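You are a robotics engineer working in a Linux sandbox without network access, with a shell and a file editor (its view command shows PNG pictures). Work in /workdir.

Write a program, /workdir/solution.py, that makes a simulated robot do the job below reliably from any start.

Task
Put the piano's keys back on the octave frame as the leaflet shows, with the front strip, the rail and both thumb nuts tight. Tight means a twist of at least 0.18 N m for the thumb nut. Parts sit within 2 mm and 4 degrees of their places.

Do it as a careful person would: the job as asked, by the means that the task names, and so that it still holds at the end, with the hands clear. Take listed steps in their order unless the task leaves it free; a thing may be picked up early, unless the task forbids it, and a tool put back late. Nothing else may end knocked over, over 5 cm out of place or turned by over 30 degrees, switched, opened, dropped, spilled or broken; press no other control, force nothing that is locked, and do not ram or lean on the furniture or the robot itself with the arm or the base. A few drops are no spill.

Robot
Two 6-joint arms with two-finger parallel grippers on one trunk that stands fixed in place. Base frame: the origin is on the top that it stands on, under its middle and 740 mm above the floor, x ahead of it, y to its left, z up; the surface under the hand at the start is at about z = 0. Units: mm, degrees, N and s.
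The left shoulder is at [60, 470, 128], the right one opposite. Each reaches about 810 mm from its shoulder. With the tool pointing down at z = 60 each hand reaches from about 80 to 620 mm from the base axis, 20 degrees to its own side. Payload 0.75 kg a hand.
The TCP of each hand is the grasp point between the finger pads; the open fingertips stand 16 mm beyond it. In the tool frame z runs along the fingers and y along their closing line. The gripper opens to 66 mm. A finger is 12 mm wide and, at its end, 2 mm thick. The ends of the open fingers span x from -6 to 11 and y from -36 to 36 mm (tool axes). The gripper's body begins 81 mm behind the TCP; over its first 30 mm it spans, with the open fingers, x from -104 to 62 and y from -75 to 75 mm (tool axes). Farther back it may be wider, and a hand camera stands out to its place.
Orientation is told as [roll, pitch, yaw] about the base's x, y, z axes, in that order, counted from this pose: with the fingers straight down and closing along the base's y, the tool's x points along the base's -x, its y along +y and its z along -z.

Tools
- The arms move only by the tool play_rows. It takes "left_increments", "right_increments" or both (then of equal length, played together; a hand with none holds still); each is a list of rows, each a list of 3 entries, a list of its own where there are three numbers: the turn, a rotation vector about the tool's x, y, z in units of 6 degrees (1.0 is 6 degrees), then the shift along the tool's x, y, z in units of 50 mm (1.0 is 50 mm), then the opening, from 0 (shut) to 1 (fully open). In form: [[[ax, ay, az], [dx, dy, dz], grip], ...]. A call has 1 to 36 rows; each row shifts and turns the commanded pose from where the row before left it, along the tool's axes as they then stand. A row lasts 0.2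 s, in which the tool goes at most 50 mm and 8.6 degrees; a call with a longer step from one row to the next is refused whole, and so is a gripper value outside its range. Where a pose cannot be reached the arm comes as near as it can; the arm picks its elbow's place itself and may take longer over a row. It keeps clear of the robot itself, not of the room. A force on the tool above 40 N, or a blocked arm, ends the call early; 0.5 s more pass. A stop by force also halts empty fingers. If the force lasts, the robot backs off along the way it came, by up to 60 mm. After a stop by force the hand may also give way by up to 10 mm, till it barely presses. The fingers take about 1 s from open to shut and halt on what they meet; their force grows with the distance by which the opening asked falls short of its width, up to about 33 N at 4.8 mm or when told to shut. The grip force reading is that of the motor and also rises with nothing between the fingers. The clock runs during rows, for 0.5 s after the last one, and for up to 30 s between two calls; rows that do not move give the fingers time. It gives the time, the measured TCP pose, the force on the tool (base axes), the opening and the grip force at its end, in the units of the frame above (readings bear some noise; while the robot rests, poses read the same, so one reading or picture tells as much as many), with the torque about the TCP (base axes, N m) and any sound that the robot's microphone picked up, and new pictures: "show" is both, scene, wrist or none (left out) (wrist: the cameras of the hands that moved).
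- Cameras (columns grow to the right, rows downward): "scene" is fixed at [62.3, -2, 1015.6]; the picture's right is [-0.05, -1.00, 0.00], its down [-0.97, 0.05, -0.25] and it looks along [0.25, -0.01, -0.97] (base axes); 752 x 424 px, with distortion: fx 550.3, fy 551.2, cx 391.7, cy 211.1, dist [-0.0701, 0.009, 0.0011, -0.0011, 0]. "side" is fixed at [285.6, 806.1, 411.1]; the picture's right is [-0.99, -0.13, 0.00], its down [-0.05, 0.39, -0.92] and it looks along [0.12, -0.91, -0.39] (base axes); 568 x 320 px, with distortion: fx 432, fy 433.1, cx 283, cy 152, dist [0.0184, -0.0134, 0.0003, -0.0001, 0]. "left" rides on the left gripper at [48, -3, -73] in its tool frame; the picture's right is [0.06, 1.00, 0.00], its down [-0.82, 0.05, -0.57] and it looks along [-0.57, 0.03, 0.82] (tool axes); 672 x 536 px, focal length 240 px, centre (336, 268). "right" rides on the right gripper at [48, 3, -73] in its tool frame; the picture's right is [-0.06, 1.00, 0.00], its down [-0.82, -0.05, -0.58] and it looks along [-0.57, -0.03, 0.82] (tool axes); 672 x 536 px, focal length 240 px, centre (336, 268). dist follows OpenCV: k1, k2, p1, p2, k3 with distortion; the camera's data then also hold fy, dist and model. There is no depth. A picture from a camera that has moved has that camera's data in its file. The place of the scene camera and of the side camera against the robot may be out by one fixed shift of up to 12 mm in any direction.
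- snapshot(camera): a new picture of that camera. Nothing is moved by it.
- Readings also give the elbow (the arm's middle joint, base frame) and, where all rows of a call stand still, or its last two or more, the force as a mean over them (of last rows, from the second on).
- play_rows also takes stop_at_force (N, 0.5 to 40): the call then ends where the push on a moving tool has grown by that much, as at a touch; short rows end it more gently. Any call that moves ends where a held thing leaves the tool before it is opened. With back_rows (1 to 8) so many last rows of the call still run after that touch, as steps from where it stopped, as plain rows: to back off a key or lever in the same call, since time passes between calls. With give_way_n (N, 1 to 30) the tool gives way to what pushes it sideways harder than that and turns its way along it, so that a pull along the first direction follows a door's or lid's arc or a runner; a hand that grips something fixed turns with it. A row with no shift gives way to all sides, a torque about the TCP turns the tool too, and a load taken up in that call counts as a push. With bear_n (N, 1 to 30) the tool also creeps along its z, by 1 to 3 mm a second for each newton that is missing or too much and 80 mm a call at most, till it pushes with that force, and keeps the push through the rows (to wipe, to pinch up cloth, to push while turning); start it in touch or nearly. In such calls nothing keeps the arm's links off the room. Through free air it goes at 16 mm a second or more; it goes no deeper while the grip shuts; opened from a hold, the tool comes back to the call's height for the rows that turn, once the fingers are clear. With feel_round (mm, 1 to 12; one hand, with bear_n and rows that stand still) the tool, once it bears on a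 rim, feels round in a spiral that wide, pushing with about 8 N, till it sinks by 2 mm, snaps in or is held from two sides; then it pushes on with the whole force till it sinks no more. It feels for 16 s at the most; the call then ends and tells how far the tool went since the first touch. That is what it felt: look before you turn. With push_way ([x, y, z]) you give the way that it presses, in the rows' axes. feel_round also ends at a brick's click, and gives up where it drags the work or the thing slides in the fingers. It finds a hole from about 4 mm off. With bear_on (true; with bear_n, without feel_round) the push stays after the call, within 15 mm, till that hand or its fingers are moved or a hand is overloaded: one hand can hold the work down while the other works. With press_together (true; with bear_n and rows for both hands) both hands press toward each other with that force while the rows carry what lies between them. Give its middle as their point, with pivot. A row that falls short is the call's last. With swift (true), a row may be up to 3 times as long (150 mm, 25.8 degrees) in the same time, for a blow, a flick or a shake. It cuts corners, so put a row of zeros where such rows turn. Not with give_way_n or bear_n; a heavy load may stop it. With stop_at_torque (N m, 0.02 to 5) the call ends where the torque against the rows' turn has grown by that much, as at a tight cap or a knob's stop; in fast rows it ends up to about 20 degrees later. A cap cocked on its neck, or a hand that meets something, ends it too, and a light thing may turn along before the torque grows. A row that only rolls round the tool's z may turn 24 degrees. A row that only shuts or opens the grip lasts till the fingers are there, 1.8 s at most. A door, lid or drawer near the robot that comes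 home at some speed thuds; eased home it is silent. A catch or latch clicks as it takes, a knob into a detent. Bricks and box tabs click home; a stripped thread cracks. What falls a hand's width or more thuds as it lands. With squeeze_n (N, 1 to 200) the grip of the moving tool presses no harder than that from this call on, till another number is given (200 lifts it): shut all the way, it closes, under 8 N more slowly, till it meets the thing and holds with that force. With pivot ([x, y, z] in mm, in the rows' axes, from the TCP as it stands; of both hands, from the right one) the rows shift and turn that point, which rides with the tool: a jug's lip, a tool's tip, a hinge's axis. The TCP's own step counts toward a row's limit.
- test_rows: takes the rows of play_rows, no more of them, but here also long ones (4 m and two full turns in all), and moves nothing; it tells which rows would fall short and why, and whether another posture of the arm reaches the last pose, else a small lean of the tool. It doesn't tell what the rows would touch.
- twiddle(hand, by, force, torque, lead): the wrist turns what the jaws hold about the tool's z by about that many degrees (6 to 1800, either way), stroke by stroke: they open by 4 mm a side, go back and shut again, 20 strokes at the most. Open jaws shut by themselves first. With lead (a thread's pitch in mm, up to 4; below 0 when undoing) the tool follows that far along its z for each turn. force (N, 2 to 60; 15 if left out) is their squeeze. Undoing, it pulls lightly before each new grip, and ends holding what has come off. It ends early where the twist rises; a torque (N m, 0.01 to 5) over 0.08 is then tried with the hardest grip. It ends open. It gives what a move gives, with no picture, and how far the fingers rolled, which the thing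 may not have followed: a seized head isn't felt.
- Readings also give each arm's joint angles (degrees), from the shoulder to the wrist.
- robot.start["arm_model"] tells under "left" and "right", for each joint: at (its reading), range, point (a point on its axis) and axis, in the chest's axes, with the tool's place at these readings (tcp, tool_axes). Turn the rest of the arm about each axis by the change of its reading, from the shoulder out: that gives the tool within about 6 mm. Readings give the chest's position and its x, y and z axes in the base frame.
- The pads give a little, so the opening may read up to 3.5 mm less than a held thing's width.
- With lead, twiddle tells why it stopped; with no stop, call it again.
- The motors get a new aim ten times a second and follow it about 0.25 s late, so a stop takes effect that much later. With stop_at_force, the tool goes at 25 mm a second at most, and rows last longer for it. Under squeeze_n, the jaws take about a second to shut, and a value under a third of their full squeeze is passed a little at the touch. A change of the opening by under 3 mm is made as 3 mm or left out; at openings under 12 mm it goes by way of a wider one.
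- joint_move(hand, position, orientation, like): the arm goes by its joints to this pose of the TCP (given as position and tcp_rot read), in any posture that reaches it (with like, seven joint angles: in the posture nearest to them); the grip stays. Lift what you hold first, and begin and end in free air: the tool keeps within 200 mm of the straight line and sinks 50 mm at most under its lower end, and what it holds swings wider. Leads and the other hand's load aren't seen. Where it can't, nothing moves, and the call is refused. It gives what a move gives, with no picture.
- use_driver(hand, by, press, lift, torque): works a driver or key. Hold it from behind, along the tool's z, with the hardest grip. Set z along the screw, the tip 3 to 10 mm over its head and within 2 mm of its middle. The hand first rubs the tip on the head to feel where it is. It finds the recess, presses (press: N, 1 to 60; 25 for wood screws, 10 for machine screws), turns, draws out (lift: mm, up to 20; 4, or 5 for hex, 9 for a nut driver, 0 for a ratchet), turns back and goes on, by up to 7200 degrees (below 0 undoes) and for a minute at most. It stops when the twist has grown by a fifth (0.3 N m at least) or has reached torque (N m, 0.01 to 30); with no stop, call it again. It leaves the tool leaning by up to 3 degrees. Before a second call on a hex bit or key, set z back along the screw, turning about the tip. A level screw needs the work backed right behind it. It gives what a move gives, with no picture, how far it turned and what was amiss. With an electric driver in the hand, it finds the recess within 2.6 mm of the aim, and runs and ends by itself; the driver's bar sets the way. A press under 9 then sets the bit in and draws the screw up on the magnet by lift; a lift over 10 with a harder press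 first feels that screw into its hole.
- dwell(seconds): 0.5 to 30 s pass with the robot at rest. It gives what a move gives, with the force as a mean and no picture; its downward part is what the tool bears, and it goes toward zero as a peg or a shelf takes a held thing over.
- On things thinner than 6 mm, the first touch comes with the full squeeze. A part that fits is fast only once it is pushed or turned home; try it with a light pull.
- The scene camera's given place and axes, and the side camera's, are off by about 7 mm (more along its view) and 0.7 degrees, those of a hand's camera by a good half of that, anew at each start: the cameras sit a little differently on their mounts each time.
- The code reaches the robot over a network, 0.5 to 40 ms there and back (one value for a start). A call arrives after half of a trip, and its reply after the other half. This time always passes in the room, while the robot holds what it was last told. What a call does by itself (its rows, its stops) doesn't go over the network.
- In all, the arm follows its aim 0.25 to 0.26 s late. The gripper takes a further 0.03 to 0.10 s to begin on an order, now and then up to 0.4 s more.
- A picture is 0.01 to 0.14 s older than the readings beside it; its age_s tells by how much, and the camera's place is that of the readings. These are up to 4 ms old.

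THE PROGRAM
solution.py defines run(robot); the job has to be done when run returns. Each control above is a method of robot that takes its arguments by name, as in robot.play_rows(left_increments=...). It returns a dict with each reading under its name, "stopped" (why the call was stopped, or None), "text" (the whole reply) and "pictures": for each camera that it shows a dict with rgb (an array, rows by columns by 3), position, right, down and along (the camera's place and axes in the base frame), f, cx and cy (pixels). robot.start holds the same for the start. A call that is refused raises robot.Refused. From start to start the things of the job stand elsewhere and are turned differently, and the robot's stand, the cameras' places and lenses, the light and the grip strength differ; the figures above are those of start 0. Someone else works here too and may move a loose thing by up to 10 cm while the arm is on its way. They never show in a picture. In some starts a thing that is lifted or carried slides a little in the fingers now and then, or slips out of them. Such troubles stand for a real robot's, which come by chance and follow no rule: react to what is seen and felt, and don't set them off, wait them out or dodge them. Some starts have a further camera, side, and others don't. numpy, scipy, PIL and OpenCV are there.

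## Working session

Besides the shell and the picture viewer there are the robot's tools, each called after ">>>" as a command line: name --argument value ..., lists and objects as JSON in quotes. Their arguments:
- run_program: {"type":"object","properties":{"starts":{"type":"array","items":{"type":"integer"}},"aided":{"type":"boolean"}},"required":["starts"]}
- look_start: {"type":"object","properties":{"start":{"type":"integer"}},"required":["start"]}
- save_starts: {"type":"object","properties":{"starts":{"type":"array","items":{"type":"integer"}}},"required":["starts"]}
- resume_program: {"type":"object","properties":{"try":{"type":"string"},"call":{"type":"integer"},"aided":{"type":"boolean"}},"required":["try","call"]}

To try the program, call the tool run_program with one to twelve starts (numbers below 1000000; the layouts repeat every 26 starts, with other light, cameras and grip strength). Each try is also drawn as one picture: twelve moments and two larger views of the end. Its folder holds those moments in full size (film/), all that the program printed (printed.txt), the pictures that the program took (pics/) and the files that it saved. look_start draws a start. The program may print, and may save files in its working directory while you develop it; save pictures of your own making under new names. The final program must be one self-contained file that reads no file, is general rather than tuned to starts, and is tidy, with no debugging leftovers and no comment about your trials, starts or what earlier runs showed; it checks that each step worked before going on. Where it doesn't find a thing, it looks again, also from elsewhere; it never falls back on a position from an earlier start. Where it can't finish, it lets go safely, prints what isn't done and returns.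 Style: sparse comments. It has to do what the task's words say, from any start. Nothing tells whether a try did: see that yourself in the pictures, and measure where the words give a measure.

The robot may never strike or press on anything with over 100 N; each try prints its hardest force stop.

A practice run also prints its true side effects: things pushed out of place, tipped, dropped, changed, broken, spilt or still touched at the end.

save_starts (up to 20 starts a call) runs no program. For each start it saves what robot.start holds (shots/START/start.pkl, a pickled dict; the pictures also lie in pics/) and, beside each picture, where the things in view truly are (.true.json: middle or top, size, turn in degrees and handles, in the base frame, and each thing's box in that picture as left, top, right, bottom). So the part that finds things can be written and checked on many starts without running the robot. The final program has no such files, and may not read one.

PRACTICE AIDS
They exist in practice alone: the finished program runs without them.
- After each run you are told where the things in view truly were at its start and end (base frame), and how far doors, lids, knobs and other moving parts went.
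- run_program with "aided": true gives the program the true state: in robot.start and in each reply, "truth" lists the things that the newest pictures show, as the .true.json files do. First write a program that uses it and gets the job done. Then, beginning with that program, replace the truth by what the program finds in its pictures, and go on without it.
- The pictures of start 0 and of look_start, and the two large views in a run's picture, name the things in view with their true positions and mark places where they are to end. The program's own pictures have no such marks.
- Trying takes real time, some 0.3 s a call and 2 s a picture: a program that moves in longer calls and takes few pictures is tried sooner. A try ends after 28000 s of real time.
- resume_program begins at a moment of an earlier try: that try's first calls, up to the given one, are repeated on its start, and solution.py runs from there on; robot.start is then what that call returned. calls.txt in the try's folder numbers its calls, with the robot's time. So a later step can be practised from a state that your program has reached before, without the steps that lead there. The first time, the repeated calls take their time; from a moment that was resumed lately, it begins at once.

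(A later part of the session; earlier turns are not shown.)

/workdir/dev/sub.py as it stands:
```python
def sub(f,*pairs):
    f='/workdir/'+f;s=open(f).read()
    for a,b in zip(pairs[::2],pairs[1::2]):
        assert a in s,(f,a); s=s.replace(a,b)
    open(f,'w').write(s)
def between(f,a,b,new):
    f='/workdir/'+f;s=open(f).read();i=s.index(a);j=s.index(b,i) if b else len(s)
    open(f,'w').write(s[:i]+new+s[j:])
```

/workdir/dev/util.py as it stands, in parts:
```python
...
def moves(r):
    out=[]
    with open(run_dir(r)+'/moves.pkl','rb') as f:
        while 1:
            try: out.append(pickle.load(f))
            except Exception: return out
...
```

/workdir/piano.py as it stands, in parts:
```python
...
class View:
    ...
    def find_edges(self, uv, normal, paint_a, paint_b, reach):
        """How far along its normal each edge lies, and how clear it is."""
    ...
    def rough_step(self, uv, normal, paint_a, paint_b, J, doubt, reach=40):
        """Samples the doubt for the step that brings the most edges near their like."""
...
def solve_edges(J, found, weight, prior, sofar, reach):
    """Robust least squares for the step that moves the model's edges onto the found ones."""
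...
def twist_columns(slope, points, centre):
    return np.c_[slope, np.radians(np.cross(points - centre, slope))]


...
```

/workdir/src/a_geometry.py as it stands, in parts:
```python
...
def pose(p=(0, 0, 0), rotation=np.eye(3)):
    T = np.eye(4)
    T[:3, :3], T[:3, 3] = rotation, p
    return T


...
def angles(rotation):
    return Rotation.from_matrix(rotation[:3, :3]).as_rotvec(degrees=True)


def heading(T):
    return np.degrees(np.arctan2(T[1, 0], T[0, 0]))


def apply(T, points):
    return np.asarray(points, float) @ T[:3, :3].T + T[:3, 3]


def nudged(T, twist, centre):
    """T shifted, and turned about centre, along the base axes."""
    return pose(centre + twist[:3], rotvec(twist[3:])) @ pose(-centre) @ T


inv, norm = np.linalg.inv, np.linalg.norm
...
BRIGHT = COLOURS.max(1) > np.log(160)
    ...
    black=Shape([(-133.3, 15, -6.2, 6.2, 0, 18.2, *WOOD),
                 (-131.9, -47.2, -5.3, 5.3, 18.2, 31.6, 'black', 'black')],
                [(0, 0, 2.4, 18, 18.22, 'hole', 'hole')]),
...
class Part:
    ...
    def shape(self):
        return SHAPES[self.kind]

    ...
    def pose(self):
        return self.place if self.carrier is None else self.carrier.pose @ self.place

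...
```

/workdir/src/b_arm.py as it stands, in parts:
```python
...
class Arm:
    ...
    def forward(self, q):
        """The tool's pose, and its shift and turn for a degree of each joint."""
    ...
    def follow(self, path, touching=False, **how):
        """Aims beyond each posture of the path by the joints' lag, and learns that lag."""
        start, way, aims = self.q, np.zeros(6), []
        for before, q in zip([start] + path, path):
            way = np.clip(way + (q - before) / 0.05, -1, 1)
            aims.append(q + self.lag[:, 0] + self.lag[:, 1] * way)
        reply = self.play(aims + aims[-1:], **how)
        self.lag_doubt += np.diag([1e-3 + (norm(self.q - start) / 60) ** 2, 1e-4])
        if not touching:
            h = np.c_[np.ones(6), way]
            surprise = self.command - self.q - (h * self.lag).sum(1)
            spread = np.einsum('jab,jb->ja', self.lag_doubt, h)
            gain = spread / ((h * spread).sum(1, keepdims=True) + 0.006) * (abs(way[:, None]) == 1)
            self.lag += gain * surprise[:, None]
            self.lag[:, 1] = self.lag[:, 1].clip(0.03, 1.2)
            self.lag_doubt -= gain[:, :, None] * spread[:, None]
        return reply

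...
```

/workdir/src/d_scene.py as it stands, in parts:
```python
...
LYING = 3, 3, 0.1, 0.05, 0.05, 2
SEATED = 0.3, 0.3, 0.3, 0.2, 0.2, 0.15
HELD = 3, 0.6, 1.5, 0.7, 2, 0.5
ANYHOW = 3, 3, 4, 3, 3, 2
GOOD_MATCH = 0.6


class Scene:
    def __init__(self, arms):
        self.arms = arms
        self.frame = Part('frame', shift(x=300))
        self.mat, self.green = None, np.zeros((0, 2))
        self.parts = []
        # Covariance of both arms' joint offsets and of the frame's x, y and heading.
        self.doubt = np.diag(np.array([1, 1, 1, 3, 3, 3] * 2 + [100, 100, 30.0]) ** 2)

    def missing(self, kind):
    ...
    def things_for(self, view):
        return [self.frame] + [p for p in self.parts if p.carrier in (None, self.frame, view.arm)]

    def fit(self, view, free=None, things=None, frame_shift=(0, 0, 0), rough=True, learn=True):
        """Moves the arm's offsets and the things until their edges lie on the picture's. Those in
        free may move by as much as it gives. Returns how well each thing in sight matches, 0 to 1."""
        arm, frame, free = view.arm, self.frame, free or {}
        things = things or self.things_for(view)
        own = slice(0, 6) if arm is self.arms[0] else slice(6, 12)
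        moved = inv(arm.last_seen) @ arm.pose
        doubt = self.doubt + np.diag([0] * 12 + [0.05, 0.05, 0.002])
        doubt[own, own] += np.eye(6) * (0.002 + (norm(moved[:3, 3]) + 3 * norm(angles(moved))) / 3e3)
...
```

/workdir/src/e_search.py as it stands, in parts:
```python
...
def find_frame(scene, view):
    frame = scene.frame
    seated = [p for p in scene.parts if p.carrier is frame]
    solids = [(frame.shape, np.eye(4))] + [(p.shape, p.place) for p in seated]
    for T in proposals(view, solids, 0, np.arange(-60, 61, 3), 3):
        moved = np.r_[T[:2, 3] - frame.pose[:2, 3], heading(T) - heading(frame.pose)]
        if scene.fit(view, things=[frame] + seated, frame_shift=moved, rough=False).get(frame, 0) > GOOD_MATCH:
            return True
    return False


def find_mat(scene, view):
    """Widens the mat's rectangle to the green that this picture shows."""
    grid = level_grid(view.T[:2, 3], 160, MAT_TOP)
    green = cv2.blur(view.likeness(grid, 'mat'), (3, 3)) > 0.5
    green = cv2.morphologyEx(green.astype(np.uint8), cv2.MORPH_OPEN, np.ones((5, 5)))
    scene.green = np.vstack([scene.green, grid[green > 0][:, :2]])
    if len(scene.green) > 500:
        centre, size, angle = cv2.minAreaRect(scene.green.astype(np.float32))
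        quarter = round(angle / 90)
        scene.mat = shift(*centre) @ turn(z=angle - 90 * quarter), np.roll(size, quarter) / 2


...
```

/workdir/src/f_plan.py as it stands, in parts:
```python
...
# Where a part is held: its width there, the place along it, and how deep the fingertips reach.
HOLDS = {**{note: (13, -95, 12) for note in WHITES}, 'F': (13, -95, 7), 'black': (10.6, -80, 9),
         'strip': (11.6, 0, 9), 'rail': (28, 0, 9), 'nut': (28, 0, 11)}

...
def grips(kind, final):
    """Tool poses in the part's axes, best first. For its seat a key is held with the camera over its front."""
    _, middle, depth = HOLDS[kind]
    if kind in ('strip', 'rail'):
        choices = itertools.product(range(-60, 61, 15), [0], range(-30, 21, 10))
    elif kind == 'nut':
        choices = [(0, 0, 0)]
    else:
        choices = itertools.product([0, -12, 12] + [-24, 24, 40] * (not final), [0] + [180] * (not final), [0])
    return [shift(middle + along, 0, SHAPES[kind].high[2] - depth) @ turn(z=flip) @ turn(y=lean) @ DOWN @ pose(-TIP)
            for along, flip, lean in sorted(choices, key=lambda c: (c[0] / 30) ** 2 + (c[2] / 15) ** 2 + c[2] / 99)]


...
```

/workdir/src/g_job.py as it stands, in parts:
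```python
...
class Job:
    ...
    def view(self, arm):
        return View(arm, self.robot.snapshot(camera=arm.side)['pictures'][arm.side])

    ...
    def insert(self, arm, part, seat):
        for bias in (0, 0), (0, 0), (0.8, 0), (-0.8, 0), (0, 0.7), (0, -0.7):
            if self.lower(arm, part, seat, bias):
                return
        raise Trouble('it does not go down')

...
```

```bash
cd /workdir; cat src/g_job.py; cat dev/wrap.py dev/util.py dev/sub.py
```

```text
# ---------------------------------------------------------------- the job

# Where the left hand looks from: x, y, z and pitch. The right hand's places mirror these.
LOOKOUTS = (280, 130, 300, 0), (215, 270, 250, 0), (300, 60, 230, 0), (350, 260, 290, -12), (220, 400, 230, 0)
FINGER_LOOKOUTS = (70, 230, 150, 25), (40, 200, 120, 30), (60, 150, 110, 25)
PARKED = 220, 330, 200, 0
MOVED = 8, 8, 0.1, 0.05, 0.05, 4


def gates(kind):
    """Where a part meets something on its way down: x on the part, the height over its seat,
    the best y, and the leeway in x and y."""
    back_pin, front_pin, slot = BACK_PIN_TOP - FELT_TOP, FRONT_PIN_TOP - FELT_TOP, SHAPES['C'].high[2]
    if kind == 'black':
        return np.array([(0, back_pin, 0, 0.9, 0.8), (-130, slot, 0, 9, 0.6), (-110, front_pin, 0, 9, 0.8)])
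    if kind in WHITES:
        return np.array([(0, back_pin, 0, 0.9, 0.8), (-180, slot, -1.2, 9, 1.7), (-165, front_pin, -0.2, 9, 0.8)])
    if kind == 'strip':
        return np.array([(x, BLOCK_TOP - PLATE_TOP, 0, 0.7, 0.8) for x in (-103, 103)])
    if kind == 'rail':
        return np.array([(x, STUD_TOP - POST_TOP, 0, 0.5, 0.5) for x in (-STUD_Y, STUD_Y)])
    return np.array([(0, STUD_TOP - POST_TOP - 12, 0, 0.6, 0.6)])


class Job:
    def __init__(self, robot):
        self.robot = robot
        self.arms = [Arm(robot, side) for side in ('left', 'right')]
        self.scene = Scene(self.arms)
        self.frame = self.scene.frame
        self.busy = None

    # ---- moving

    def load(self, arm):
        return next((p for p in self.scene.parts if p.carrier is arm), None)

    def travel(self, arm, goal, **how):
        """Up, across and down. Near the trunk the hand does not turn."""
        if self.busy not in (None, arm):
            other, self.busy = self.busy, None
            self.go(other, PARKED)
        self.busy = arm
        load = self.load(arm)
        points = apply(load.place, load.shape.points) if load else TIP[None]
        ends = []
        for T in (arm.pose, goal):
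            T = shift(z=max(CARRY - apply(T, points)[:, 2].min(), 0)) @ T
            ends.append([T] + [shift(x=200 - T[0, 3]) @ T] * bool(norm(T[:2, 3]) < 190))
        way = ends[0] + ends[1][::-1] + [goal]
        arm.move(*[T for T, before in zip(way, [arm.pose] + way) if T is goal or norm(T - before) > 0.1], **how)

    def go(self, arm, lookout, **how):
        x, y, z, pitch = lookout
        self.travel(arm, shift(x, arm.sign * y, z) @ turn(y=pitch) @ DOWN, **how)

    # ---- looking

    def view(self, arm):
        return View(arm, self.robot.snapshot(camera=arm.side)['pictures'][arm.side])

    def calibrate(self, arm):
        for lookout in FINGER_LOOKOUTS:
            self.go(arm, lookout, gap=FULL_GAP)
            if calibrate_mount(self.view(arm)):
                return
        raise Trouble(f'the {arm.side} camera does not show the fingers')

    def survey(self, arm, lookout):
        self.go(arm, lookout, gap=FULL_GAP)
        view = self.view(arm)
        if self.scene.mat and self.scene.fit(view) or find_frame(self.scene, view):
            find_mat(self.scene, view)
            find_parts(self.scene, view)

    def prepare(self):
        self.busy = self.arms[1]
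        for arm in self.arms:
            self.calibrate(arm)
            for lookout in LOOKOUTS[:2]:
                self.survey(arm, lookout)

    def locate(self, kind, seat):
        """The loose part of this kind that lies nearest to the seat."""
        goal = apply(self.frame.pose @ seat, SHAPES[kind].centre)
        for lookout, arm in itertools.product(LOOKOUTS[2:] + LOOKOUTS[:2], self.arms):
            loose = [p for p in self.scene.parts if p.kind == kind and p.carrier is None]
            if loose:
                return min(loose, key=lambda p: norm(p.centre - goal))
            self.survey(arm, lookout)
        raise Trouble('it is nowhere to be seen')

    def sight(self, arm, part, spreads):
        """Measures a loose part from close by."""
        view = self.view(arm)
        if self.scene.fit(view, {part: spreads}).get(part, 0) < GOOD_MATCH:
            self.scene.parts.remove(part)
            find_parts(self.scene, view, 170)
            raise Trouble('it is not where it was')
        kind = part.kind
        name_keys(self.scene, view)
        if part.kind != kind:
            raise Trouble('it is another key')

    def watch(self, arm, part, rough=False):
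        """Measures the held part against the frame."""
        view = self.view(arm)
        match = self.scene.fit(view, {part: HELD} if rough else None, rough=rough)
        if min(match.get(part, 0), match.get(self.frame, 0)) < GOOD_MATCH:
            match = self.scene.fit(view, {part: np.multiply(HELD, 3)})
        if match.get(part, 0) < GOOD_MATCH:
            raise Trouble('the held part is not as expected')
        if match.get(self.frame, 0) < GOOD_MATCH:
            raise Trouble('the frame is not where it was')

    # ---- handling

    def pick(self, arm, part, grip):
        width, _, depth = HOLDS[part.kind]
        self.travel(arm, shift(z=55) @ part.pose @ grip, gap=width + 16)
        self.sight(arm, part, MOVED)
        for _ in range(3):
            gap, room = opening_for(self.scene, part.pose @ grip, part)
            arm.move(*(shift(z=depth + z) @ part.pose @ grip for z in (30, 14)), gap=gap)
            self.sight(arm, part, LYING)
            arm.move(shift(z=depth + 14) @ part.pose @ grip, part.pose @ grip, step=12)
            self.sight(arm, part, LYING)
            off = apply(inv(part.pose @ grip) @ arm.pose, TIP) - TIP
            if (abs(off) < [2.5 if part.kind == 'nut' else 5, 3, 2]).all():
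                break
        else:
            raise Trouble('the fingers do not get round it')
        arm.set_fingers(0)
        if not width - 4 < arm.gap < width + 2:
            raise Trouble('the fingers missed it')
        part.attach(arm)
        # The pads square the part up.
        across = part.place[:3, 1] * np.sign(part.place[1, 1])
        part.place = nudged(part.place, np.r_[0, 0, 0, np.degrees(np.cross(across, [0, 1, 0]))], TIP)
        part.place[1, 3] = 0

    def let_go(self, arm, part, carrier, place):
        arm.set_fingers(HOLDS[part.kind][0] + 7)
        part.carrier, part.place = carrier, place
        arm.move(shift(z=45) @ arm.pose, step=10)

    def put_down(self, arm, part, spot):
        self.travel(arm, shift(z=30) @ spot @ inv(part.place))
        self.watch(arm, part, True)
        arm.move(shift(z=8) @ spot @ inv(part.place), step=8)
        self.watch(arm, part)
        arm.move(shift(z=-0.5) @ spot @ inv(part.place), step=4, touching=True)
        self.let_go(arm, part, None, shift(*(part.pose - spot)[:2, 3]) @ spot)

    def lower(self, arm, part, seat, bias):
        """Steers the part down through its gates. Returns whether it got through."""
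        table = gates(part.kind)
        marks, levels, aims, leeway = table[:, :1] * [1, 0, 0], table[:, 1], table[:, 2:3] * [0, 1], table[:, 3:]

        def tool_at(height):
            return shift(z=height) @ self.frame.pose @ seat @ inv(part.place)

        def misses():
            off = apply(inv(self.frame.pose @ seat) @ part.pose, marks) - marks
            return off[:, 2], off[:, :2] - aims - bias

        self.travel(arm, tool_at(levels.max() + 24))
        self.watch(arm, part, True)
        for _ in range(3):
            arm.move(tool_at(levels.max() + 24), tool_at(levels.max() + 9), step=12)
            self.watch(arm, part)
            if abs(misses()[1][0]).max() < 2.2:
                break
        gap = HOLDS[part.kind][0] + 7
        floor = next(h for h in range(99) if finger_room(self.scene, tool_at(h), gap, part) > 0.4)
        if part.kind == 'nut':
            floor = levels[0] - 1
        pressed, held = 0, part.place
        for _ in range(25):
            heights, off = misses()
            ahead = heights > levels - 2.5
            self.note(part, heights, off[[0, -1]].ravel(), pressed, floor)
            if not ahead.any() or heights.mean() < floor + 0.7:
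                arm.steer(part.centre, (0, 0), 0, max(heights.mean() - floor, 0))
                return True
            if pressed > 10 or abs(angles(part.place @ inv(held))[1]) > 2:
                return False
            astray = (heights > levels - 1) & (abs(off) > leeway).any(1)
            drop = min(4 + max((heights - levels)[ahead].min() - 2, 0), heights.mean() - floor,
                       (heights - levels - 2)[astray].min(initial=99))
            drop = drop * (drop > 0.7)
            off = off * np.where(ahead, 0.7, 0.2)[:, None]
            span = marks[-1, 0] - marks[0, 0]
            yaw = np.degrees((off[0, 1] - off[-1, 1]) / span) if span else 0
            arm.steer(apply(part.pose, marks[0]), -(self.frame.pose @ seat)[:3, :2] @ off[0], yaw, drop)
            self.watch(arm, part)
            pressed = max(0, pressed + (misses()[0] - heights).mean() + drop - 0.3)
        return False

    def note(self, *a):
        pass

    def insert(self, arm, part, seat):
        for bias in (0, 0), (0, 0), (0.8, 0), (-0.8, 0), (0, 0.7), (0, -0.7):
            if self.lower(arm, part, seat, bias):
                return
        raise Trouble('it does not go down')

    def tighten(self, arm, part):
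        for _ in range(4):
            reply = self.robot.twiddle(hand=arm.side, by=1800, force=15, torque=0.3, lead=1.0)
            arm.read(reply)
            if reply['stopped']:
                break
        arm.command = arm.q.copy()

    def check(self, arm, part, seat):
        match = self.scene.fit(self.view(arm), {part: ANYHOW}).get(part, 0)
        ends = gates(part.kind)[:, :1] * [1, 0, 0]
        off = apply(inv(seat) @ part.place, ends) - ends
        self.note(part, 'check', round(match, 2), off)
        if match < GOOD_MATCH or abs(off).max() > 1.8:
            raise Trouble('it is not in its seat')
        part.place = seat

    def advance(self, kind, seat):
        """Takes a part of this kind one step nearer to the seat. Returns whether it is there."""
        part = self.locate(kind, seat)
        arm, grip, goal, final = plan(self.scene, part, seat)
        self.pick(arm, part, grip)
        if not final:
            self.put_down(arm, part, goal)
            return False
        seat = min(alike(kind, seat), key=lambda T: norm(self.frame.pose @ T - goal))
        self.insert(arm, part, seat)
        if kind == 'nut':
            self.tighten(arm, part)
        self.let_go(arm, part, self.frame, seat)
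        self.check(arm, part, seat)
        return True

    def recover(self):
        arm = self.busy
        part = self.load(arm)
        if part and arm.gap < HOLDS[part.kind][0] - 4:
            self.scene.parts.remove(part)
        elif part:
            raise Trouble('still holding')
        if arm.opening == 0:
            arm.set_fingers(arm.gap + 8)

    def install(self, kind, seat):
        for _ in range(6):
            try:
                if self.advance(kind, seat):
                    return
            except Trouble as trouble:
                if 'nowhere' in str(trouble) or 'in its seat' in str(trouble):
                    raise
                self.recover()
        raise Trouble('too many tries')


def run(robot):
    job = Job(robot)
    job.prepare()
    for name, kind, seat in seats():
        job.install(kind, seat)
    job.go(job.busy, PARKED)
"""dev wrapper: logs everything to log.txt, dumps the scene before/after each fit, prints little"""
import sys,pickle,time,traceback,builtins,re;sys.path.insert(0,'/workdir')
import piano
from piano import *
np.set_printoptions(precision=1,suppress=True,linewidth=220,floatmode='fixed')
class Log:
    f=None;calls=0;t=0;fits=None;brief=''
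def log(*a):
    print(f'[{Log.calls}]',*a,file=Log.f,flush=True)
class Proxy:
    def __init__(s,r): s._r=r;s.start=r.start;s.Refused=r.Refused
    def __getattr__(s,n):
        def f(**k):
            Log.calls+=1;o=getattr(s._r,n)(**k);Log.t=o.get('t',Log.t)
            if n=='play_rows':
                side='left' if 'left_increments' in k else 'right'
                extra=[l for l in o['text'].split('\n') if not re.match(r't:|left|right|chest',l)]
                if o['stopped'] or extra: log('  !!',o['stopped'],extra)
                Log.force=np.array(o[side+'_force'])
            elif n!='snapshot': log(n,k,o['stopped'],[l for l in o['text'].split('\n') if not re.match(r'left_|right_|chest',l)],o.get(k.get('hand','')+'_position'),o.get(k.get('hand','')+'_force'))
            return o
        return f
def state(sc,extra=()):
    ps=list(sc.parts)+[p for p in extra if p not in sc.parts and p is not sc.frame]
    car=lambda p: None if p.carrier is None else 'frame' if p.carrier is sc.frame else p.carrier.side
    return dict(frame=sc.frame.place.copy(),mat=sc.mat,doubt=sc.doubt.copy(),n=len(sc.parts),parts=[(p.kind,p.place.copy(),car(p)) for p in ps],
        arms=[{k:copy.copy(v) for k,v in vars(a).items() if k!='robot'} for a in sc.arms]),ps
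def install_hooks():
    fit0=Scene.fit
    def fit(sc,view,free=None,things=None,**k):
        s,ps=state(sc,things or ());t=time.time();m=fit0(sc,view,free,things,**k)
        if k.get('learn',True):
            idx=lambda p: -1 if p is sc.frame else ps.index(p)
            pickle.dump(dict(call=Log.calls,side=view.arm.side,before=s,after=state(sc,things or ())[0],free={idx(p):v for p,v in (free or {}).items()},things=things and [idx(p) for p in things],k=k,match={idx(p):v for p,v in m.items()}),Log.fits);Log.fits.flush()
            main=[p for p in ps if p.carrier is view.arm or p in (free or {})]
            Log.last=f"fr {m.get(sc.frame,0):.2f} "+' '.join(f'{p.kind} {m.get(p,0):.2f}'+(f' hand {apply(inv(p.place),TIP)} {angles(p.place@DOWN)}' if p.carrier is view.arm else '') for p in main)
            if not any(p.carrier is view.arm for p in main) or free: log(' fit',view.arm.side[0],Log.last,view.arm.pose[:3,3],'off',view.arm.offset,'F',sc.frame.pose[:2,3],round(heading(sc.frame.pose),1),f'{time.time()-t:.1f}s')
        return m
    Scene.fit=fit
    play0=Arm.play
    def play(a,aims,*x,**k):
        q0,c0=a.q.copy(),a.command.copy()
        try: return play0(a,aims,*x,**k)
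        finally: pickle.dump((Log.calls,a.side,q0,c0,np.array(aims),a.q.copy(),a.lag.copy(),a.offset.copy(),a.gap,Log.force),Log.moves);Log.moves.flush()
    Arm.play=play
    def note(job,part,*a): log('  ',part.kind,*[str(np.round(x,2) if isinstance(x,float) else x).replace('\n','') for x in a],'|',Log.last,'fz',Log.force[2])
    Job.note=note
    def trace(name,tag):
        f0=getattr(Job,name)
        def f(job,*a,**k):
            log(name,*[getattr(x,'side',None) or getattr(x,'kind',None) or (x if isinstance(x,(str,tuple)) else '') for x in a],f't={Log.t:.0f}');Log.brief+=tag
            try: return f0(job,*a,**k)
            except Trouble as e:
                if not getattr(e,'seen',0): e.seen=1;log('TROUBLE in',name,e);Log.brief+=f'<{Log.calls}:{e}>'
                raise
        setattr(Job,name,f)
    for n,t in dict(survey='s',pick='p',put_down='d',lower='L',tighten='T',check='c',press='P',recover='R',install=' ').items():
        if hasattr(Job,n): trace(n,t)
    i0=Job.install
    def install(job,*a,**k):
        pickle.dump((Log.calls,state(job.scene)[0],job.busy and job.busy.side),open(f'state_{Log.calls}.pkl','wb'))
        Log.brief+='|'+str(a[0]);return i0(job,*a,**k)
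    Job.install=install
def restore(sc,s):
    for a,d in zip(sc.arms,s['arms']): vars(a).update(copy.deepcopy(d))
    sc.frame.place,sc.mat,sc.doubt=s['frame'].copy(),s['mat'],s['doubt'].copy();ps=[]
    for k,T,c in s['parts']:
        p=Part(k,T.copy());p.carrier={None:None,'frame':sc.frame,'left':sc.arms[0],'right':sc.arms[1]}[c];ps.append(p)
    sc.parts=ps[:s['n']];return ps
def main(robot,body=None):
    Log.f=open('log.txt','w');Log.fits=open('fits.pkl','wb');Log.moves=open('moves.pkl','wb');install_hooks();t=time.time()
    pickle.dump({k:v for k,v in robot.start.items()},open('start.pkl','wb'))
    piano.print=lambda *a: log('PRINT',*a)
    try: (body or piano.run)(Proxy(robot))
    except Exception: log(traceback.format_exc());print(traceback.format_exc()[-150:])
    print(Log.brief,f'calls {Log.calls} t {Log.t:.0f} real {time.time()-t:.0f}')
import sys,pickle,glob,types,json,time;sys.path.insert(0,'/workdir')
import piano
from piano import *
np.set_printoptions(precision=2,suppress=True,linewidth=200)
DOT=dict(zip(['red','orange','yellow','green','blue','purple','pink'],'CDEFGAB'))
def truth_parts(things):
    out=[]
    for t in things:
        n=t['name'];T=pose([*t['centre'][:2],12])@turn(z=t['yaw']+90)
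        if n=='octave frame': T[2,3]=0;k='frame'
        elif 'dot' in n: k=DOT[n.split('-')[0]];T=T@shift(85.5,-HEAD_Y[k])
        else: k={'black piano key':'black','key rail':'rail','front strip':'strip','thumb nut':'nut'}[n]
        if k=='black': T=T@shift(59.2)
        if k in('rail','strip'): T=T@turn(z=90)
        out.append(Part(k,T))
    return out
def draw(scene,v,S=1.5,things=None):
    im=(np.exp(v.log)-25)[...,::-1].clip(0,255);im[~v.clear]=im[~v.clear]*.8+[0,0,40];im=cv2.resize(im.astype('u1'),None,fx=S,fy=S,interpolation=cv2.INTER_CUBIC)
    pts,sl,own,(uv,n,pa,pb)=scene.edges(v,things or scene.things_for(v))
    if len(uv):
        d,w=v.find_edges(uv,n,pa,pb,2)
        for p,ok in zip(uv,(abs(d)<1)&(w>.1)): cv2.circle(im,tuple(np.round((p+.5)*S*8-4).astype(int)),7,(255,255,0) if ok else (255,0,255),-1,cv2.LINE_AA,3)
    return im
def sheet(ims,cols,f='/workdir/tmp/a.jpg'):
    ims=list(ims)
    while len(ims)%cols: ims.append(ims[0]*0)
    cv2.imwrite(f,np.vstack([np.hstack(ims[i:i+cols]) for i in range(0,len(ims),cols)]),[1,88])
sys.path.insert(0,'/workdir/dev')
import wrap,os
def run_dir(r): return sorted(glob.glob(f'/workdir/runs/{r}*'))[0] if '_' not in r else f"/workdir/runs/{r.split('_')[0]}_start{r.split('_')[1]}"
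def records(r):
    out=[]
    with open(run_dir(r)+'/fits.pkl','rb') as f:
        while 1:
            try: out.append(pickle.load(f))
            except Exception: return out
def picfile(r,call):
    d=run_dir(r);snaps=[int(l.split()[0]) for l in open(d+'/calls.txt') if 'snapshot' in l]
    fs=sorted((f for f in glob.glob(d+'/pics/*.png') if '/000_' not in f),key=lambda f:int(f.split('/')[-1].split('_')[0]))
    return fs[len(fs)-len(snaps)+snaps.index(call)] if call in snaps else None
def picture(r,call,side):
    b=picfile(r,call)[:-4];p=json.load(open(b+'.json'));p['rgb']=cv2.imread(b+'.png')[...,::-1];return p
_st={}
def rebuild(r,rec,when='before'):
    if r not in _st: _st[r]=pickle.load(open(run_dir(r)+'/start.pkl','rb'))
    arms=[Arm(types.SimpleNamespace(start=_st[r]),s) for s in('left','right')];sc=Scene(arms);ps=wrap.restore(sc,rec[when])
    a=arms[rec['side']=='right'];v=View(a,picture(r,rec['call'],a.side));return sc,v,ps
def refit(sc,v,ps,rec,**k):
    g=lambda i: sc.frame if i<0 else ps[i]
    return sc.fit(v,{g(i):s for i,s in rec['free'].items()},rec['things'] and [g(i) for i in rec['things']],**{**rec['k'],**k})
np.set_printoptions(precision=2,suppress=True,linewidth=200)
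def moves(r):
    out=[]
    with open(run_dir(r)+'/moves.pkl','rb') as f:
        while 1:
            try: out.append(pickle.load(f))
            except Exception: return out
def arms_of(r):
    st=pickle.load(open(run_dir(r)+'/start.pkl','rb'));return {s:Arm(types.SimpleNamespace(start=st),s) for s in('left','right')}
def sub(f,*pairs):
    f='/workdir/'+f;s=open(f).read()
    for a,b in zip(pairs[::2],pairs[1::2]):
        assert a in s,(f,a); s=s.replace(a,b)
    open(f,'w').write(s)
def between(f,a,b,new):
    f='/workdir/'+f;s=open(f).read();i=s.index(a);j=s.index(b,i) if b else len(s)
    open(f,'w').write(s[:i]+new+s[j:])
```

```bash
cd /workdir; ls runs | tail -30; cat dev/multi.py dev/zoom.py dev/show.py dev/mv.py dev/pairs.py dev/t4.py dev/t7.py dev/t8.py
```

```text
007_start0
008_start0
009_start0
010_start3
011_start1
011_start11
011_start12
011_start13
011_start17
011_start2
011_start5
011_start9
012_start0
012_start13
012_start3
012_start9
013_start0
013_start13
014_start0
014_start13
014_start9
015_start0
015_start1
016_start0
016_start1
016_start13
017_start0
017_start1
017_start10
017_start13
from util import *
# multi.py scale cols run:call[r] ...
S,cols=float(sys.argv[1]),int(sys.argv[2]);ims=[];C={}
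for a in sys.argv[3:]:
    if ':' in a: r,a=a.split(':')
    if r not in C: C[r]={x['call']:x for x in records(r)}
    raw=a.endswith('r');c=int(a.rstrip('r'))
    if c in C[r] and not raw: sc,v,ps=rebuild(r,C[r][c],'after');im=draw(sc,v,S)
    else: im=cv2.resize(cv2.imread(picfile(r,c)),None,fx=S,fy=S,interpolation=cv2.INTER_CUBIC)
    im=im[:int(400*S)].copy();cv2.putText(im,f'{r}:{c}',(5,im.shape[0]-8),0,.6,(0,255,255),2);ims.append(im)
sheet(ims,cols)
from util import *
# zoom.py run scale x0 y0 x1 y1 cols calls...
r,S=sys.argv[1],float(sys.argv[2]);x0,y0,x1,y1=[int(int(v)*S) for v in sys.argv[3:7]];cols=int(sys.argv[7]);R={x['call']:x for x in records(r)};ims=[]
for c in sys.argv[8:]:
    raw=c.endswith('r');c=int(c.rstrip('r'))
    if c in R and not raw: sc,v,ps=rebuild(r,R[c],'after');im=draw(sc,v,S)
    else: im=cv2.resize(cv2.imread(picfile(r,c)),None,fx=S,fy=S,interpolation=cv2.INTER_CUBIC)
    im=im[y0:y1,x0:x1].copy();cv2.putText(im,str(c),(5,20),0,.7,(0,255,255),2);ims.append(im)
sheet(ims,cols)
from util import *
# show.py run scale cols calls...   (overlay after the last fit of each call; 'r' suffix = raw)
r,S,cols=sys.argv[1],float(sys.argv[2]),int(sys.argv[3]);R={x['call']:x for x in records(r)};ims=[]
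for c in sys.argv[4:]:
    raw=c.endswith('r');c=int(c.rstrip('r'))
    if c in R and not raw: sc,v,ps=rebuild(r,R[c],'after');im=draw(sc,v,S)
    else: im=cv2.resize(cv2.imread(picfile(r,c)),None,fx=S,fy=S,interpolation=cv2.INTER_CUBIC)
    cv2.putText(im,str(c),(5,20),0,.7,(0,255,255),2);ims.append(im)
sheet(ims,cols)
from util import *
r=sys.argv[1];A=arms_of(r);lo,hi=map(int,sys.argv[2:4])
np.set_printoptions(precision=1,floatmode='fixed',sign=' ')
for c,side,q0,c0,aims,q,lag,off,gap,F in moves(r):
    if lo<=c<=hi:
        a=A[side];P=lambda x:a.forward(x+off)[0][:3,3]
        print(c,side[0],len(aims),'at',P(q).round(),'dcmd',P(aims[-1])-P(c0),'dq',P(q)-P(q0),'c-q',(aims[-1]-q).round(2)*10,'lag',lag[1:3].ravel()*10,'elb %.0f'%q[2])
from util import *
import collections
S=collections.defaultdict(list);N=list(PAINTS)
for r in sys.argv[2:]:
  for rec in records(r)[::int(sys.argv[1])]:
    if not rec['match']: continue
    sc,v,ps=rebuild(r,rec,'after');th=sc.things_for(v);pts,sl,own,(uv,n,pa,pb)=sc.edges(v,th)
    if not len(uv): continue
    d,w=v.find_edges(uv,n,pa,pb,2);ok=np.array([rec['match'].get(-1 if t is sc.frame else ps.index(t),0)>.55 and t.carrier is not sc.frame for t in th])
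    for i in np.flatnonzero(ok[own]):
        a,b,s=(pa[i],pb[i],1) if pa[i]<pb[i] else (pb[i],pa[i],-1);k=th[own[i]].kind
        S['W' if k in WHITES else k,N[a],N[b]].append((d[i]*s,w[i]))
for k,v in sorted(S.items()):
    v=np.array(v);g=(abs(v[:,0])<1)&(v[:,1]>.1)
    if len(v)>40*len(sys.argv[2:]): print(*k,sep='/',end=f' n{len(v)} g{g.mean():.2f} b{np.median(v[v[:,1]>.1,0]) if g.any() else 0:+.2f} | ')
from util import *
ims=[];import os;piano.DEBUG=int(os.environ.get("D",0))
for f in sorted(glob.glob('runs/011_*/log.pkl')):
    st,out=pickle.load(open(f,'rb'));sid=f.split('start')[1].split('/')[0]
    if len(sys.argv)>1 and sid not in sys.argv[1:]: continue
    arms=[Arm(types.SimpleNamespace(start=st),s) for s in('left','right')];sc=Scene(arms)
    th=truth_parts(json.load(open(f'shots/{sid}/pics/000_scene.true.json'))['things']);F0=th[0].pose
    for a in arms: a.read(out[0]);calibrate_mount(View(a,out[0]['pictures'][a.side]))
    for k in(3,4,2):
      for a in arms:
        a.read(out[k]);v=View(a,out[k]['pictures'][a.side]);t=time.time();n=len(sc.parts)
        ok=find_frame(sc,v) if k==3 else sc.fit(v).get(sc.frame,0)
        find_mat(sc,v);find_parts(sc,v)
        print(sid,k,a.side[0],ok and round(float(ok),1),' '.join(p.kind[:2] for p in sc.parts[n:]),round(time.time()-t,1),end=' | ')
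        if k>2: ims.append(draw(sc,v,1)[:300])
    C=F0@inv(sc.frame.pose);err=[min(norm(apply(C,p.centre)-t.centre) for t in th if t.kind==p.kind) for p in sc.parts if any(t.kind==p.kind for t in th)]
    print('\n   missing',[k for k in STOCK if sc.missing(k)],'frame off',sc.frame.centre-th[0].centre,round(heading(C),1),'errs',np.round(err).astype(int),'mat',(inv(sc.frame.pose)@sc.mat[0])[:2,3],sc.mat[1])
sheet(ims[:12],2)
from util import *
# offline planner test on true layouts
st=pickle.load(open('shots/0/start.pkl','rb'))
for sid in map(int,sys.argv[1:]):
    arms=[Arm(types.SimpleNamespace(start=st),s) for s in('left','right')];sc=Scene(arms)
    th=truth_parts(json.load(open(f'shots/{sid}/pics/000_scene.true.json'))['things']);F=th[0].pose
    sc.frame.place=F;sc.parts=th[1:]
    for y in(300,235):
        if not any(p.kind=='nut' and abs((inv(F)@p.pose)[1,3]-y)<25 for p in sc.parts): sc.parts.append(Part('nut',F@shift(-107,y,12)))
    sc.mat=F@shift(38),np.array([165,388]);t=time.time();o=[]
    for name,kind,seat in seats():
        goal=apply(F@seat,SHAPES[kind].centre);p=min([p for p in sc.parts if p.kind==kind and p.carrier is None],key=lambda p:norm(p.centre-goal));s=name.split()[-1]+':'
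        for k in range(3):
            try: arm,g,goal,final=plan(sc,p,seat)
            except Trouble as e: s+='FAIL';break
            tip=apply(g,TIP);s+=arm.side[0]+('r' if g[1,1]<0 else '')+(f'({tip[0]:.0f},{np.degrees(np.arcsin(g[0,2])):.0f})' if kind in('rail','strip') or abs(tip[0]-HOLDS[kind][1])>1 else '')
            p.place=goal
            if final: p.attach(sc.frame);break
            s+='>'
        o.append(s)
    print(sid,F[:2,3],' '.join(o),round(time.time()-t))
from util import *
for r in sys.argv[1:]:
  o=[]
  for rec in records(r)[:22]:
    sc,v,ps=rebuild(r,rec);m=refit(sc,v,ps,rec);o.append(f"{rec['call']}:{rec['match'].get(-1,0):.2f}>{m.get(sc.frame,0):.2f}")
  print(*o)
```

View /workdir/start0/pics/000_scene.png

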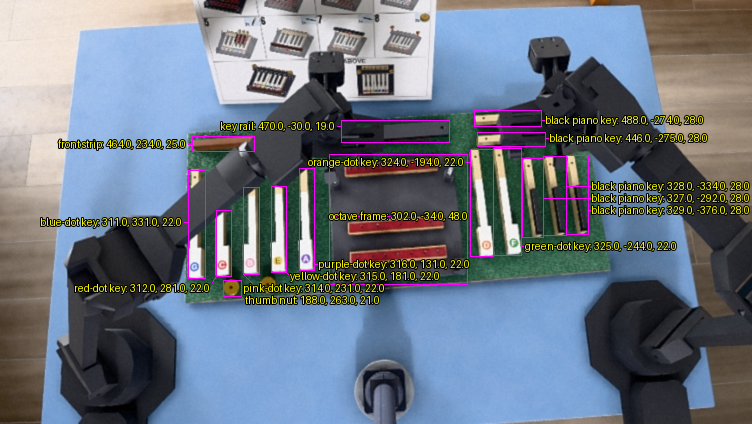

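```bash
cd /workdir; cat > tmp/e1.py <<'EOF'
import sys;sys.path.insert(0,'/workdir/dev')
from sub import *
sub('src/a_geometry.py',
"""                 (-131.9, -47.2, -5.3, 5.3, 18.2, 31.6, 'black', 'black')],""",
"""                 (-132.8, -48, -5.85, 5.85, 18.2, 18.6, 'black', 'black'),
                 (-129.5, -47.2, -4.5, 4.5, 18.6, 31.6, 'black', 'black')],""")
sub('src/b_arm.py',
"""            h = np.c_[np.ones(6), way]
""","""            beyond = self.command - self.q - self.lag[:, 0]
            way = np.where((abs(way) < 1) & (abs(beyond) > self.lag[:, 1]), np.sign(beyond), way)
            h = np.c_[np.ones(6), way]
""")
sub('src/d_scene.py',
"""SEATED = 0.3""","""STANDING = 0.3, 0.3, 0.01, 0.01, 0.01, 0.08
SEATED = 0.3""",
"""GOOD_MATCH = 0.6
""","""GOOD_MATCH = 0.6
OFFSET_SPREAD = np.array([1, 1, 1, 3, 3, 3.0])
""",
"""        # Covariance of both arms' joint offsets and of the frame's x, y and heading.
        self.doubt = np.diag(np.array([1, 1, 1, 3, 3, 3] * 2 + [100, 100, 30.0]) ** 2)
""","""        # Covariance of both arms' joint offsets and of the whole layout's x, y and heading.
        self.doubt = np.diag(np.r_[OFFSET_SPREAD, OFFSET_SPREAD, 100, 100, 30] ** 2)
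""")
between('src/d_scene.py',"    def fit(self",None,'''    def drift(self, arm):
        """The offsets change as the arm moves. Returns where they are in the covariance."""
        own = slice(0, 6) if arm is self.arms[0] else slice(6, 12)
        moved, keep = inv(arm.last_seen) @ arm.pose, np.ones(15)
        noise = 0.001 + (norm(moved[:3, 3]) + 3 * norm(angles(moved))) / 3e3
        keep[own] = np.sqrt(1 - noise / (noise + OFFSET_SPREAD ** 2))
        self.doubt *= np.outer(keep, keep)
        self.doubt[own, own] += np.diag((1 - keep[own] ** 2) * OFFSET_SPREAD ** 2)
        arm.offset = arm.offset * keep[own]
        arm.last_seen = arm.pose
        return own

    def fit(self, view, free=None, things=None, frame_shift=(0, 0, 0), rough=True, learn=True):
        """Moves the arm's offsets and the things until their edges lie on the picture's. Those in
        free may move by as much as it gives. Returns how well each thing in sight matches, 0 to 1."""
        arm, frame, free = view.arm, self.frame, free or {}
        things = things or self.things_for(view)
        own = self.drift(arm)
        usual = {None: LYING, frame: SEATED, arm: HELD}
        spreads = [free.get(t, STANDING if t is frame else usual[t.carrier]) for t in things]
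        doubt = block_diag(self.doubt, np.diag(np.ravel(spreads) ** 2))
        prior, x = inv(doubt), np.zeros(len(doubt))
        offsets, centre = [a.offset for a in self.arms], frame.centre
        places = {thing: thing.place for thing in things + self.parts}
        blocks = {thing: slice(15 + 6 * i, 21 + 6 * i) for i, thing in enumerate(things)}
        standing = np.array([thing.carrier is not arm for thing in things])

        def assume(x):
            for a, offset, change in zip(self.arms, offsets, (x[:6], x[6:12])):
                a.offset = offset + change
            layout = nudged(np.eye(4), np.r_[x[12:14], 0, 0, 0, x[14]], centre)
            for thing, place in places.items():
                if thing in blocks:
                    place = nudged(place, x[blocks[thing]], apply(place, thing.shape.centre))
                thing.place = place if thing.carrier else layout @ place
            view.T = arm.pose @ arm.mount
            return layout

        def linearised():
            assume(x)
            points, slope, owner, edges = self.edges(view, things)
            tool, joints = arm.forward(arm.q + arm.offset)
            J = np.zeros((len(points), len(x)))
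            J[:, own] = -twist_columns(slope, points, tool[:3, 3]) @ joints * standing[owner, None]
            J[:, 12:15] = twist_columns(slope, points, centre)[:, [0, 1, 5]] * standing[owner, None]
            crosswise = np.zeros(len(points), bool)
            for i, thing in enumerate(things):
                k = owner == i
                crosswise[k] = np.greater(*abs(slope[k] @ thing.pose[:3, :3]).T[[0, 1]])
                axes = thing.carrier.pose[:3, :3] if thing.carrier else np.eye(3)
                J[k, blocks[thing]] = twist_columns(slope[k], points[k], thing.centre) @ block_diag(axes, axes)
                if thing.carrier is frame:
                    J[k, blocks[frame]] = twist_columns(slope[k], points[k], frame.centre)
            return J, owner, crosswise, edges

        x[[15, 16, 20]] = frame_shift
        for thing in [None] * rough + [thing for thing in free if thing is not frame]:
            J, owner, _, edges = linearised()
            k = np.flatnonzero(owner == things.index(thing) if thing else standing[owner])
            k, block = k[::len(k) // 400 + 1], blocks.get(thing, slice(0, 21))
            if len(k) > 10:
                x[block] += view.rough_step(*(e[k] for e in edges), J[k, block], doubt[block, block])
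        for reach in (6, 4, 2.5, 2):
            J, owner, crosswise, edges = linearised()
            if len(J) < 12:
                assume(0 * x)
                return {}
            step, information, good = solve_edges(J, *view.find_edges(*edges, reach), prior, x, reach)
            x += step
        match, weight = {}, np.where(BRIGHT[edges[2]] | BRIGHT[edges[3]], 1, 0.3)
        for i, thing in enumerate(things):
            its = np.array([t is thing or (t.carrier is thing and t not in free) for t in things])[owner] * weight
            if its.sum() >= 6:
                slack = 10 if thing is frame else 1
                ways = (0.2 + (good @ (its * k) + slack) / (its @ k + slack) for k in (crosswise, ~crosswise))
                match[thing] = min(good @ its / its.sum(), *ways)
        weight *= standing[owner]
        if good @ weight < 0.55 * weight.sum():
            x[:15] = 0
            match = {thing: share for thing, share in match.items() if thing.carrier is arm}
        elif learn:
            self.doubt = inv(information)[:15, :15]
        for thing in things:
            if match.get(thing, 0) < GOOD_MATCH or (thing.carrier is frame and thing not in free):
                x[blocks[thing]] = 0
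        x[17:20] = 0
        layout = assume(x)
        self.green = apply(layout, self.green)
        self.mat = self.mat and (layout @ self.mat[0], self.mat[1])
        return match


''')
sub('src/d_scene.py',"np.zeros((0, 2))","np.zeros((0, 3))")
sub('src/e_search.py',
"""        if scene.fit(view, things=[frame] + seated, frame_shift=moved, rough=False).get(frame, 0) > GOOD_MATCH:""",
"""        match = scene.fit(view, {frame: (5, 5, 0.01, 0.01, 0.01, 2)}, [frame] + seated, moved, rough=False)
        if match.get(frame, 0) > GOOD_MATCH:""",
"grid[green > 0][:, :2]])","grid[green > 0]])",
"cv2.minAreaRect(scene.green.astype(np.float32))","cv2.minAreaRect(scene.green[:, :2].astype(np.float32))")
sub('src/f_plan.py',"'black': (10.6, -80, 9)","'black': (10, -80, 9)",
"""        choices = itertools.product(range(-60, 61, 15), [0], range(-30, 21, 10))""",
"""        choices = itertools.product([0, 10, -10] + [25, 40, 55] * (not final), [0], range(-20, 11, 10))""",
"'strip': (11.6, 0, 9), 'rail': (28, 0, 9)","'strip': (11.6, -55, 9), 'rail': (28, -55, 9)")
sub('src/g_job.py',
"""        if self.scene.mat and self.scene.fit(view) or find_frame(self.scene, view):""",
"""        match = self.scene.mat and self.scene.fit(view)
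        if match and match.get(self.frame, 1) > GOOD_MATCH or find_frame(self.scene, view):""",
"abs(off).max() > 1.8","(abs(off) > [1.8, 1.8, 3]).any()")
sub('dev/wrap.py',"mat=sc.mat,","mat=sc.mat,green=sc.green[::50].copy(),","s['mat'],s['doubt'].copy();ps=[]","s['mat'],s['doubt'].copy();ps=[];sc.green=s.get('green',sc.green)")
EOF
python tmp/e1.py; ./build.sh; python dev/t4.py; python dev/t7.py 0 3 10 1
```

```text
1 3 l 1.0 E B nu nu 6.7 | 1 3 r 1.0 D A F bl bl bl 8.7 | 1 4 l 0.8 st 3.7 | 1 4 r 0.9 bl bl ra 5.6 | 1 2 l 0.9 C G 7.0 | 1 2 r 0.9  1.1 | 
   missing [] frame off [-4.57 -2.41  0.00] 1.2 errs [ 2  3 48  3  1  3  1  2  2  2  4  1  1  1  3  4] mat [37.21 -1.55] [163.14 387.72]
11 3 l 1.0 B G C 6.2 | 11 3 r 1.0 D F A E bl bl bl 10.4 | 11 4 l 0.8 st 5.7 | 11 4 r 0.9 bl bl ra 5.0 | 11 2 l 0.9 nu nu 2.4 | 11 2 r 0.9  1.0 | 
   missing [] frame off [-3.80  2.14  0.00] 0.5 errs [ 3  2  3  0  0  1  2  1  1  0  4  1  2  2  2 66] mat [38.36 -1.34] [162.87 386.31]
12 3 l 1.0 A E B C D G nu 22.8 | 12 3 r 1.0 F bl bl bl bl 17.1 | 12 4 l 0.8 ra st 7.6 | 12 4 r 0.9 bl 3.8 | 12 2 l 0.8  1.6 | 12 2 r 0.9  0.7 | 
   missing ['nut'] frame off [-1.55  2.72  0.00] -0.4 errs [1 1 0 1 1 1 1 1 1 0 0 0 0 1 0] mat [38.67 -0.47] [163.39 386.97]
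13 3 l 1.0 A E D G C nu 16.0 | 13 3 r 1.0 D bl bl bl bl 9.3 | 13 4 l 0.8 st 5.1 | 13 4 r 1.0 bl 4.1 | 13 2 l 0.8  2.4 | 13 2 r 1.0 F 2.7 | 
   missing ['nut', 'rail'] frame off [ 4.18 -2.89  0.00] 0.7 errs [1 1 2 1 2 1 1 0 1 1 1 2 1 1] mat [37.75 -1.01] [163.32 386.99]
17 3 l 1.0 E A B G C D 13.9 | 17 3 r 1.0 F bl bl bl 12.5 | 17 4 l 0.8 st 6.4 | 17 4 r 0.9 bl bl 5.8 | 17 2 l 0.9 nu nu 2.3 | 17 2 r 0.9  3.4 | 
   missing ['rail'] frame off [-2.83  1.39  0.00] 0.2 errs [ 1  2  2  3  3  1  1  0  1  1  3  1  1  2 66] mat [36.98 -0.88] [161.94 385.63]
2 3 l 1.0 E A D C G nu nu 12.1 | 2 3 r 1.0 D F bl bl bl 12.2 | 2 4 l 0.8 st 6.2 | 2 4 r 0.9 bl bl ra 7.0 | 2 2 l 0.8  1.9 | 2 2 r 0.8  2.0 | 
   missing [] frame off [-1.82  2.46  0.00] 0.1 errs [ 2  2  1  1  1  1 65  1  0  1  1  1  1  0  1  1] mat [38.86 -0.26] [163.96 387.39]
5 3 l 1.0 A E B D G C nu nu 16.7 | 5 3 r 1.0 F bl bl bl 11.2 | 5 4 l 0.9 ra st 6.6 | 5 4 r 0.9 bl bl 3.5 | 5 2 l 0.8  0.8 | 5 2 r 0.9  1.9 | 
   missing [] frame off [-4.94  0.61  0.00] -0.3 errs [ 2  1  1  1  2  2 66  1  1  1  1  0  0  2  1  1] mat [37.08 -1.96] [162.76 386.62]
9 3 l 1.0 E A D B G C nu nu st 10.6 | 9 3 r 1.0 F bl bl 7.2 | 9 4 l 0.9  2.2 | 9 4 r 0.9 bl ra 2.7 | 9 2 l 0.9  1.3 | 9 2 r 0.9 bl bl 2.9 | 
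   missing [] frame off [-2.96 -4.31  0.00] -0.3 errs [ 2  1  1  2  4  3 63  4  3  1  1  2  2  1  2  1] mat [38.23 -0.29] [164.36 387.85]
0 [302.00 -34.00] C:l D:r E:l F:r G:lr>r A:lr>r B:lr>r C#:r D#:r F#:r G#:r A#:r strip:l(-55,0) rail:r(-55,0) nut:l nut:l>r 2
3 [311.00  25.00] C:l D:rr>l E:l F:r G:l A:l B:lr>r C#:rr>l D#:rr>l F#:r G#:r A#:r strip:l(-55,0) rail:l(-55,10) nut:l nut:l>r 2
10 [294.00  91.00] C:l D:rr>l E:l F:rr>l G:l A:l B:l C#:rr>l D#:rr>l F#:rr>l G#:rr>l A#:r strip:l(-55,0) rail:l(-55,0) nut:l nut:l 2
1 [302.00 -30.00] C:l D:r E:l F:r G:lr>r A:lr>r B:lr>r C#:r(-92,0) D#:r F#:r G#:r A#:r strip:l(-55,0) rail:r(-55,0) nut:l nut:l>r 1
```

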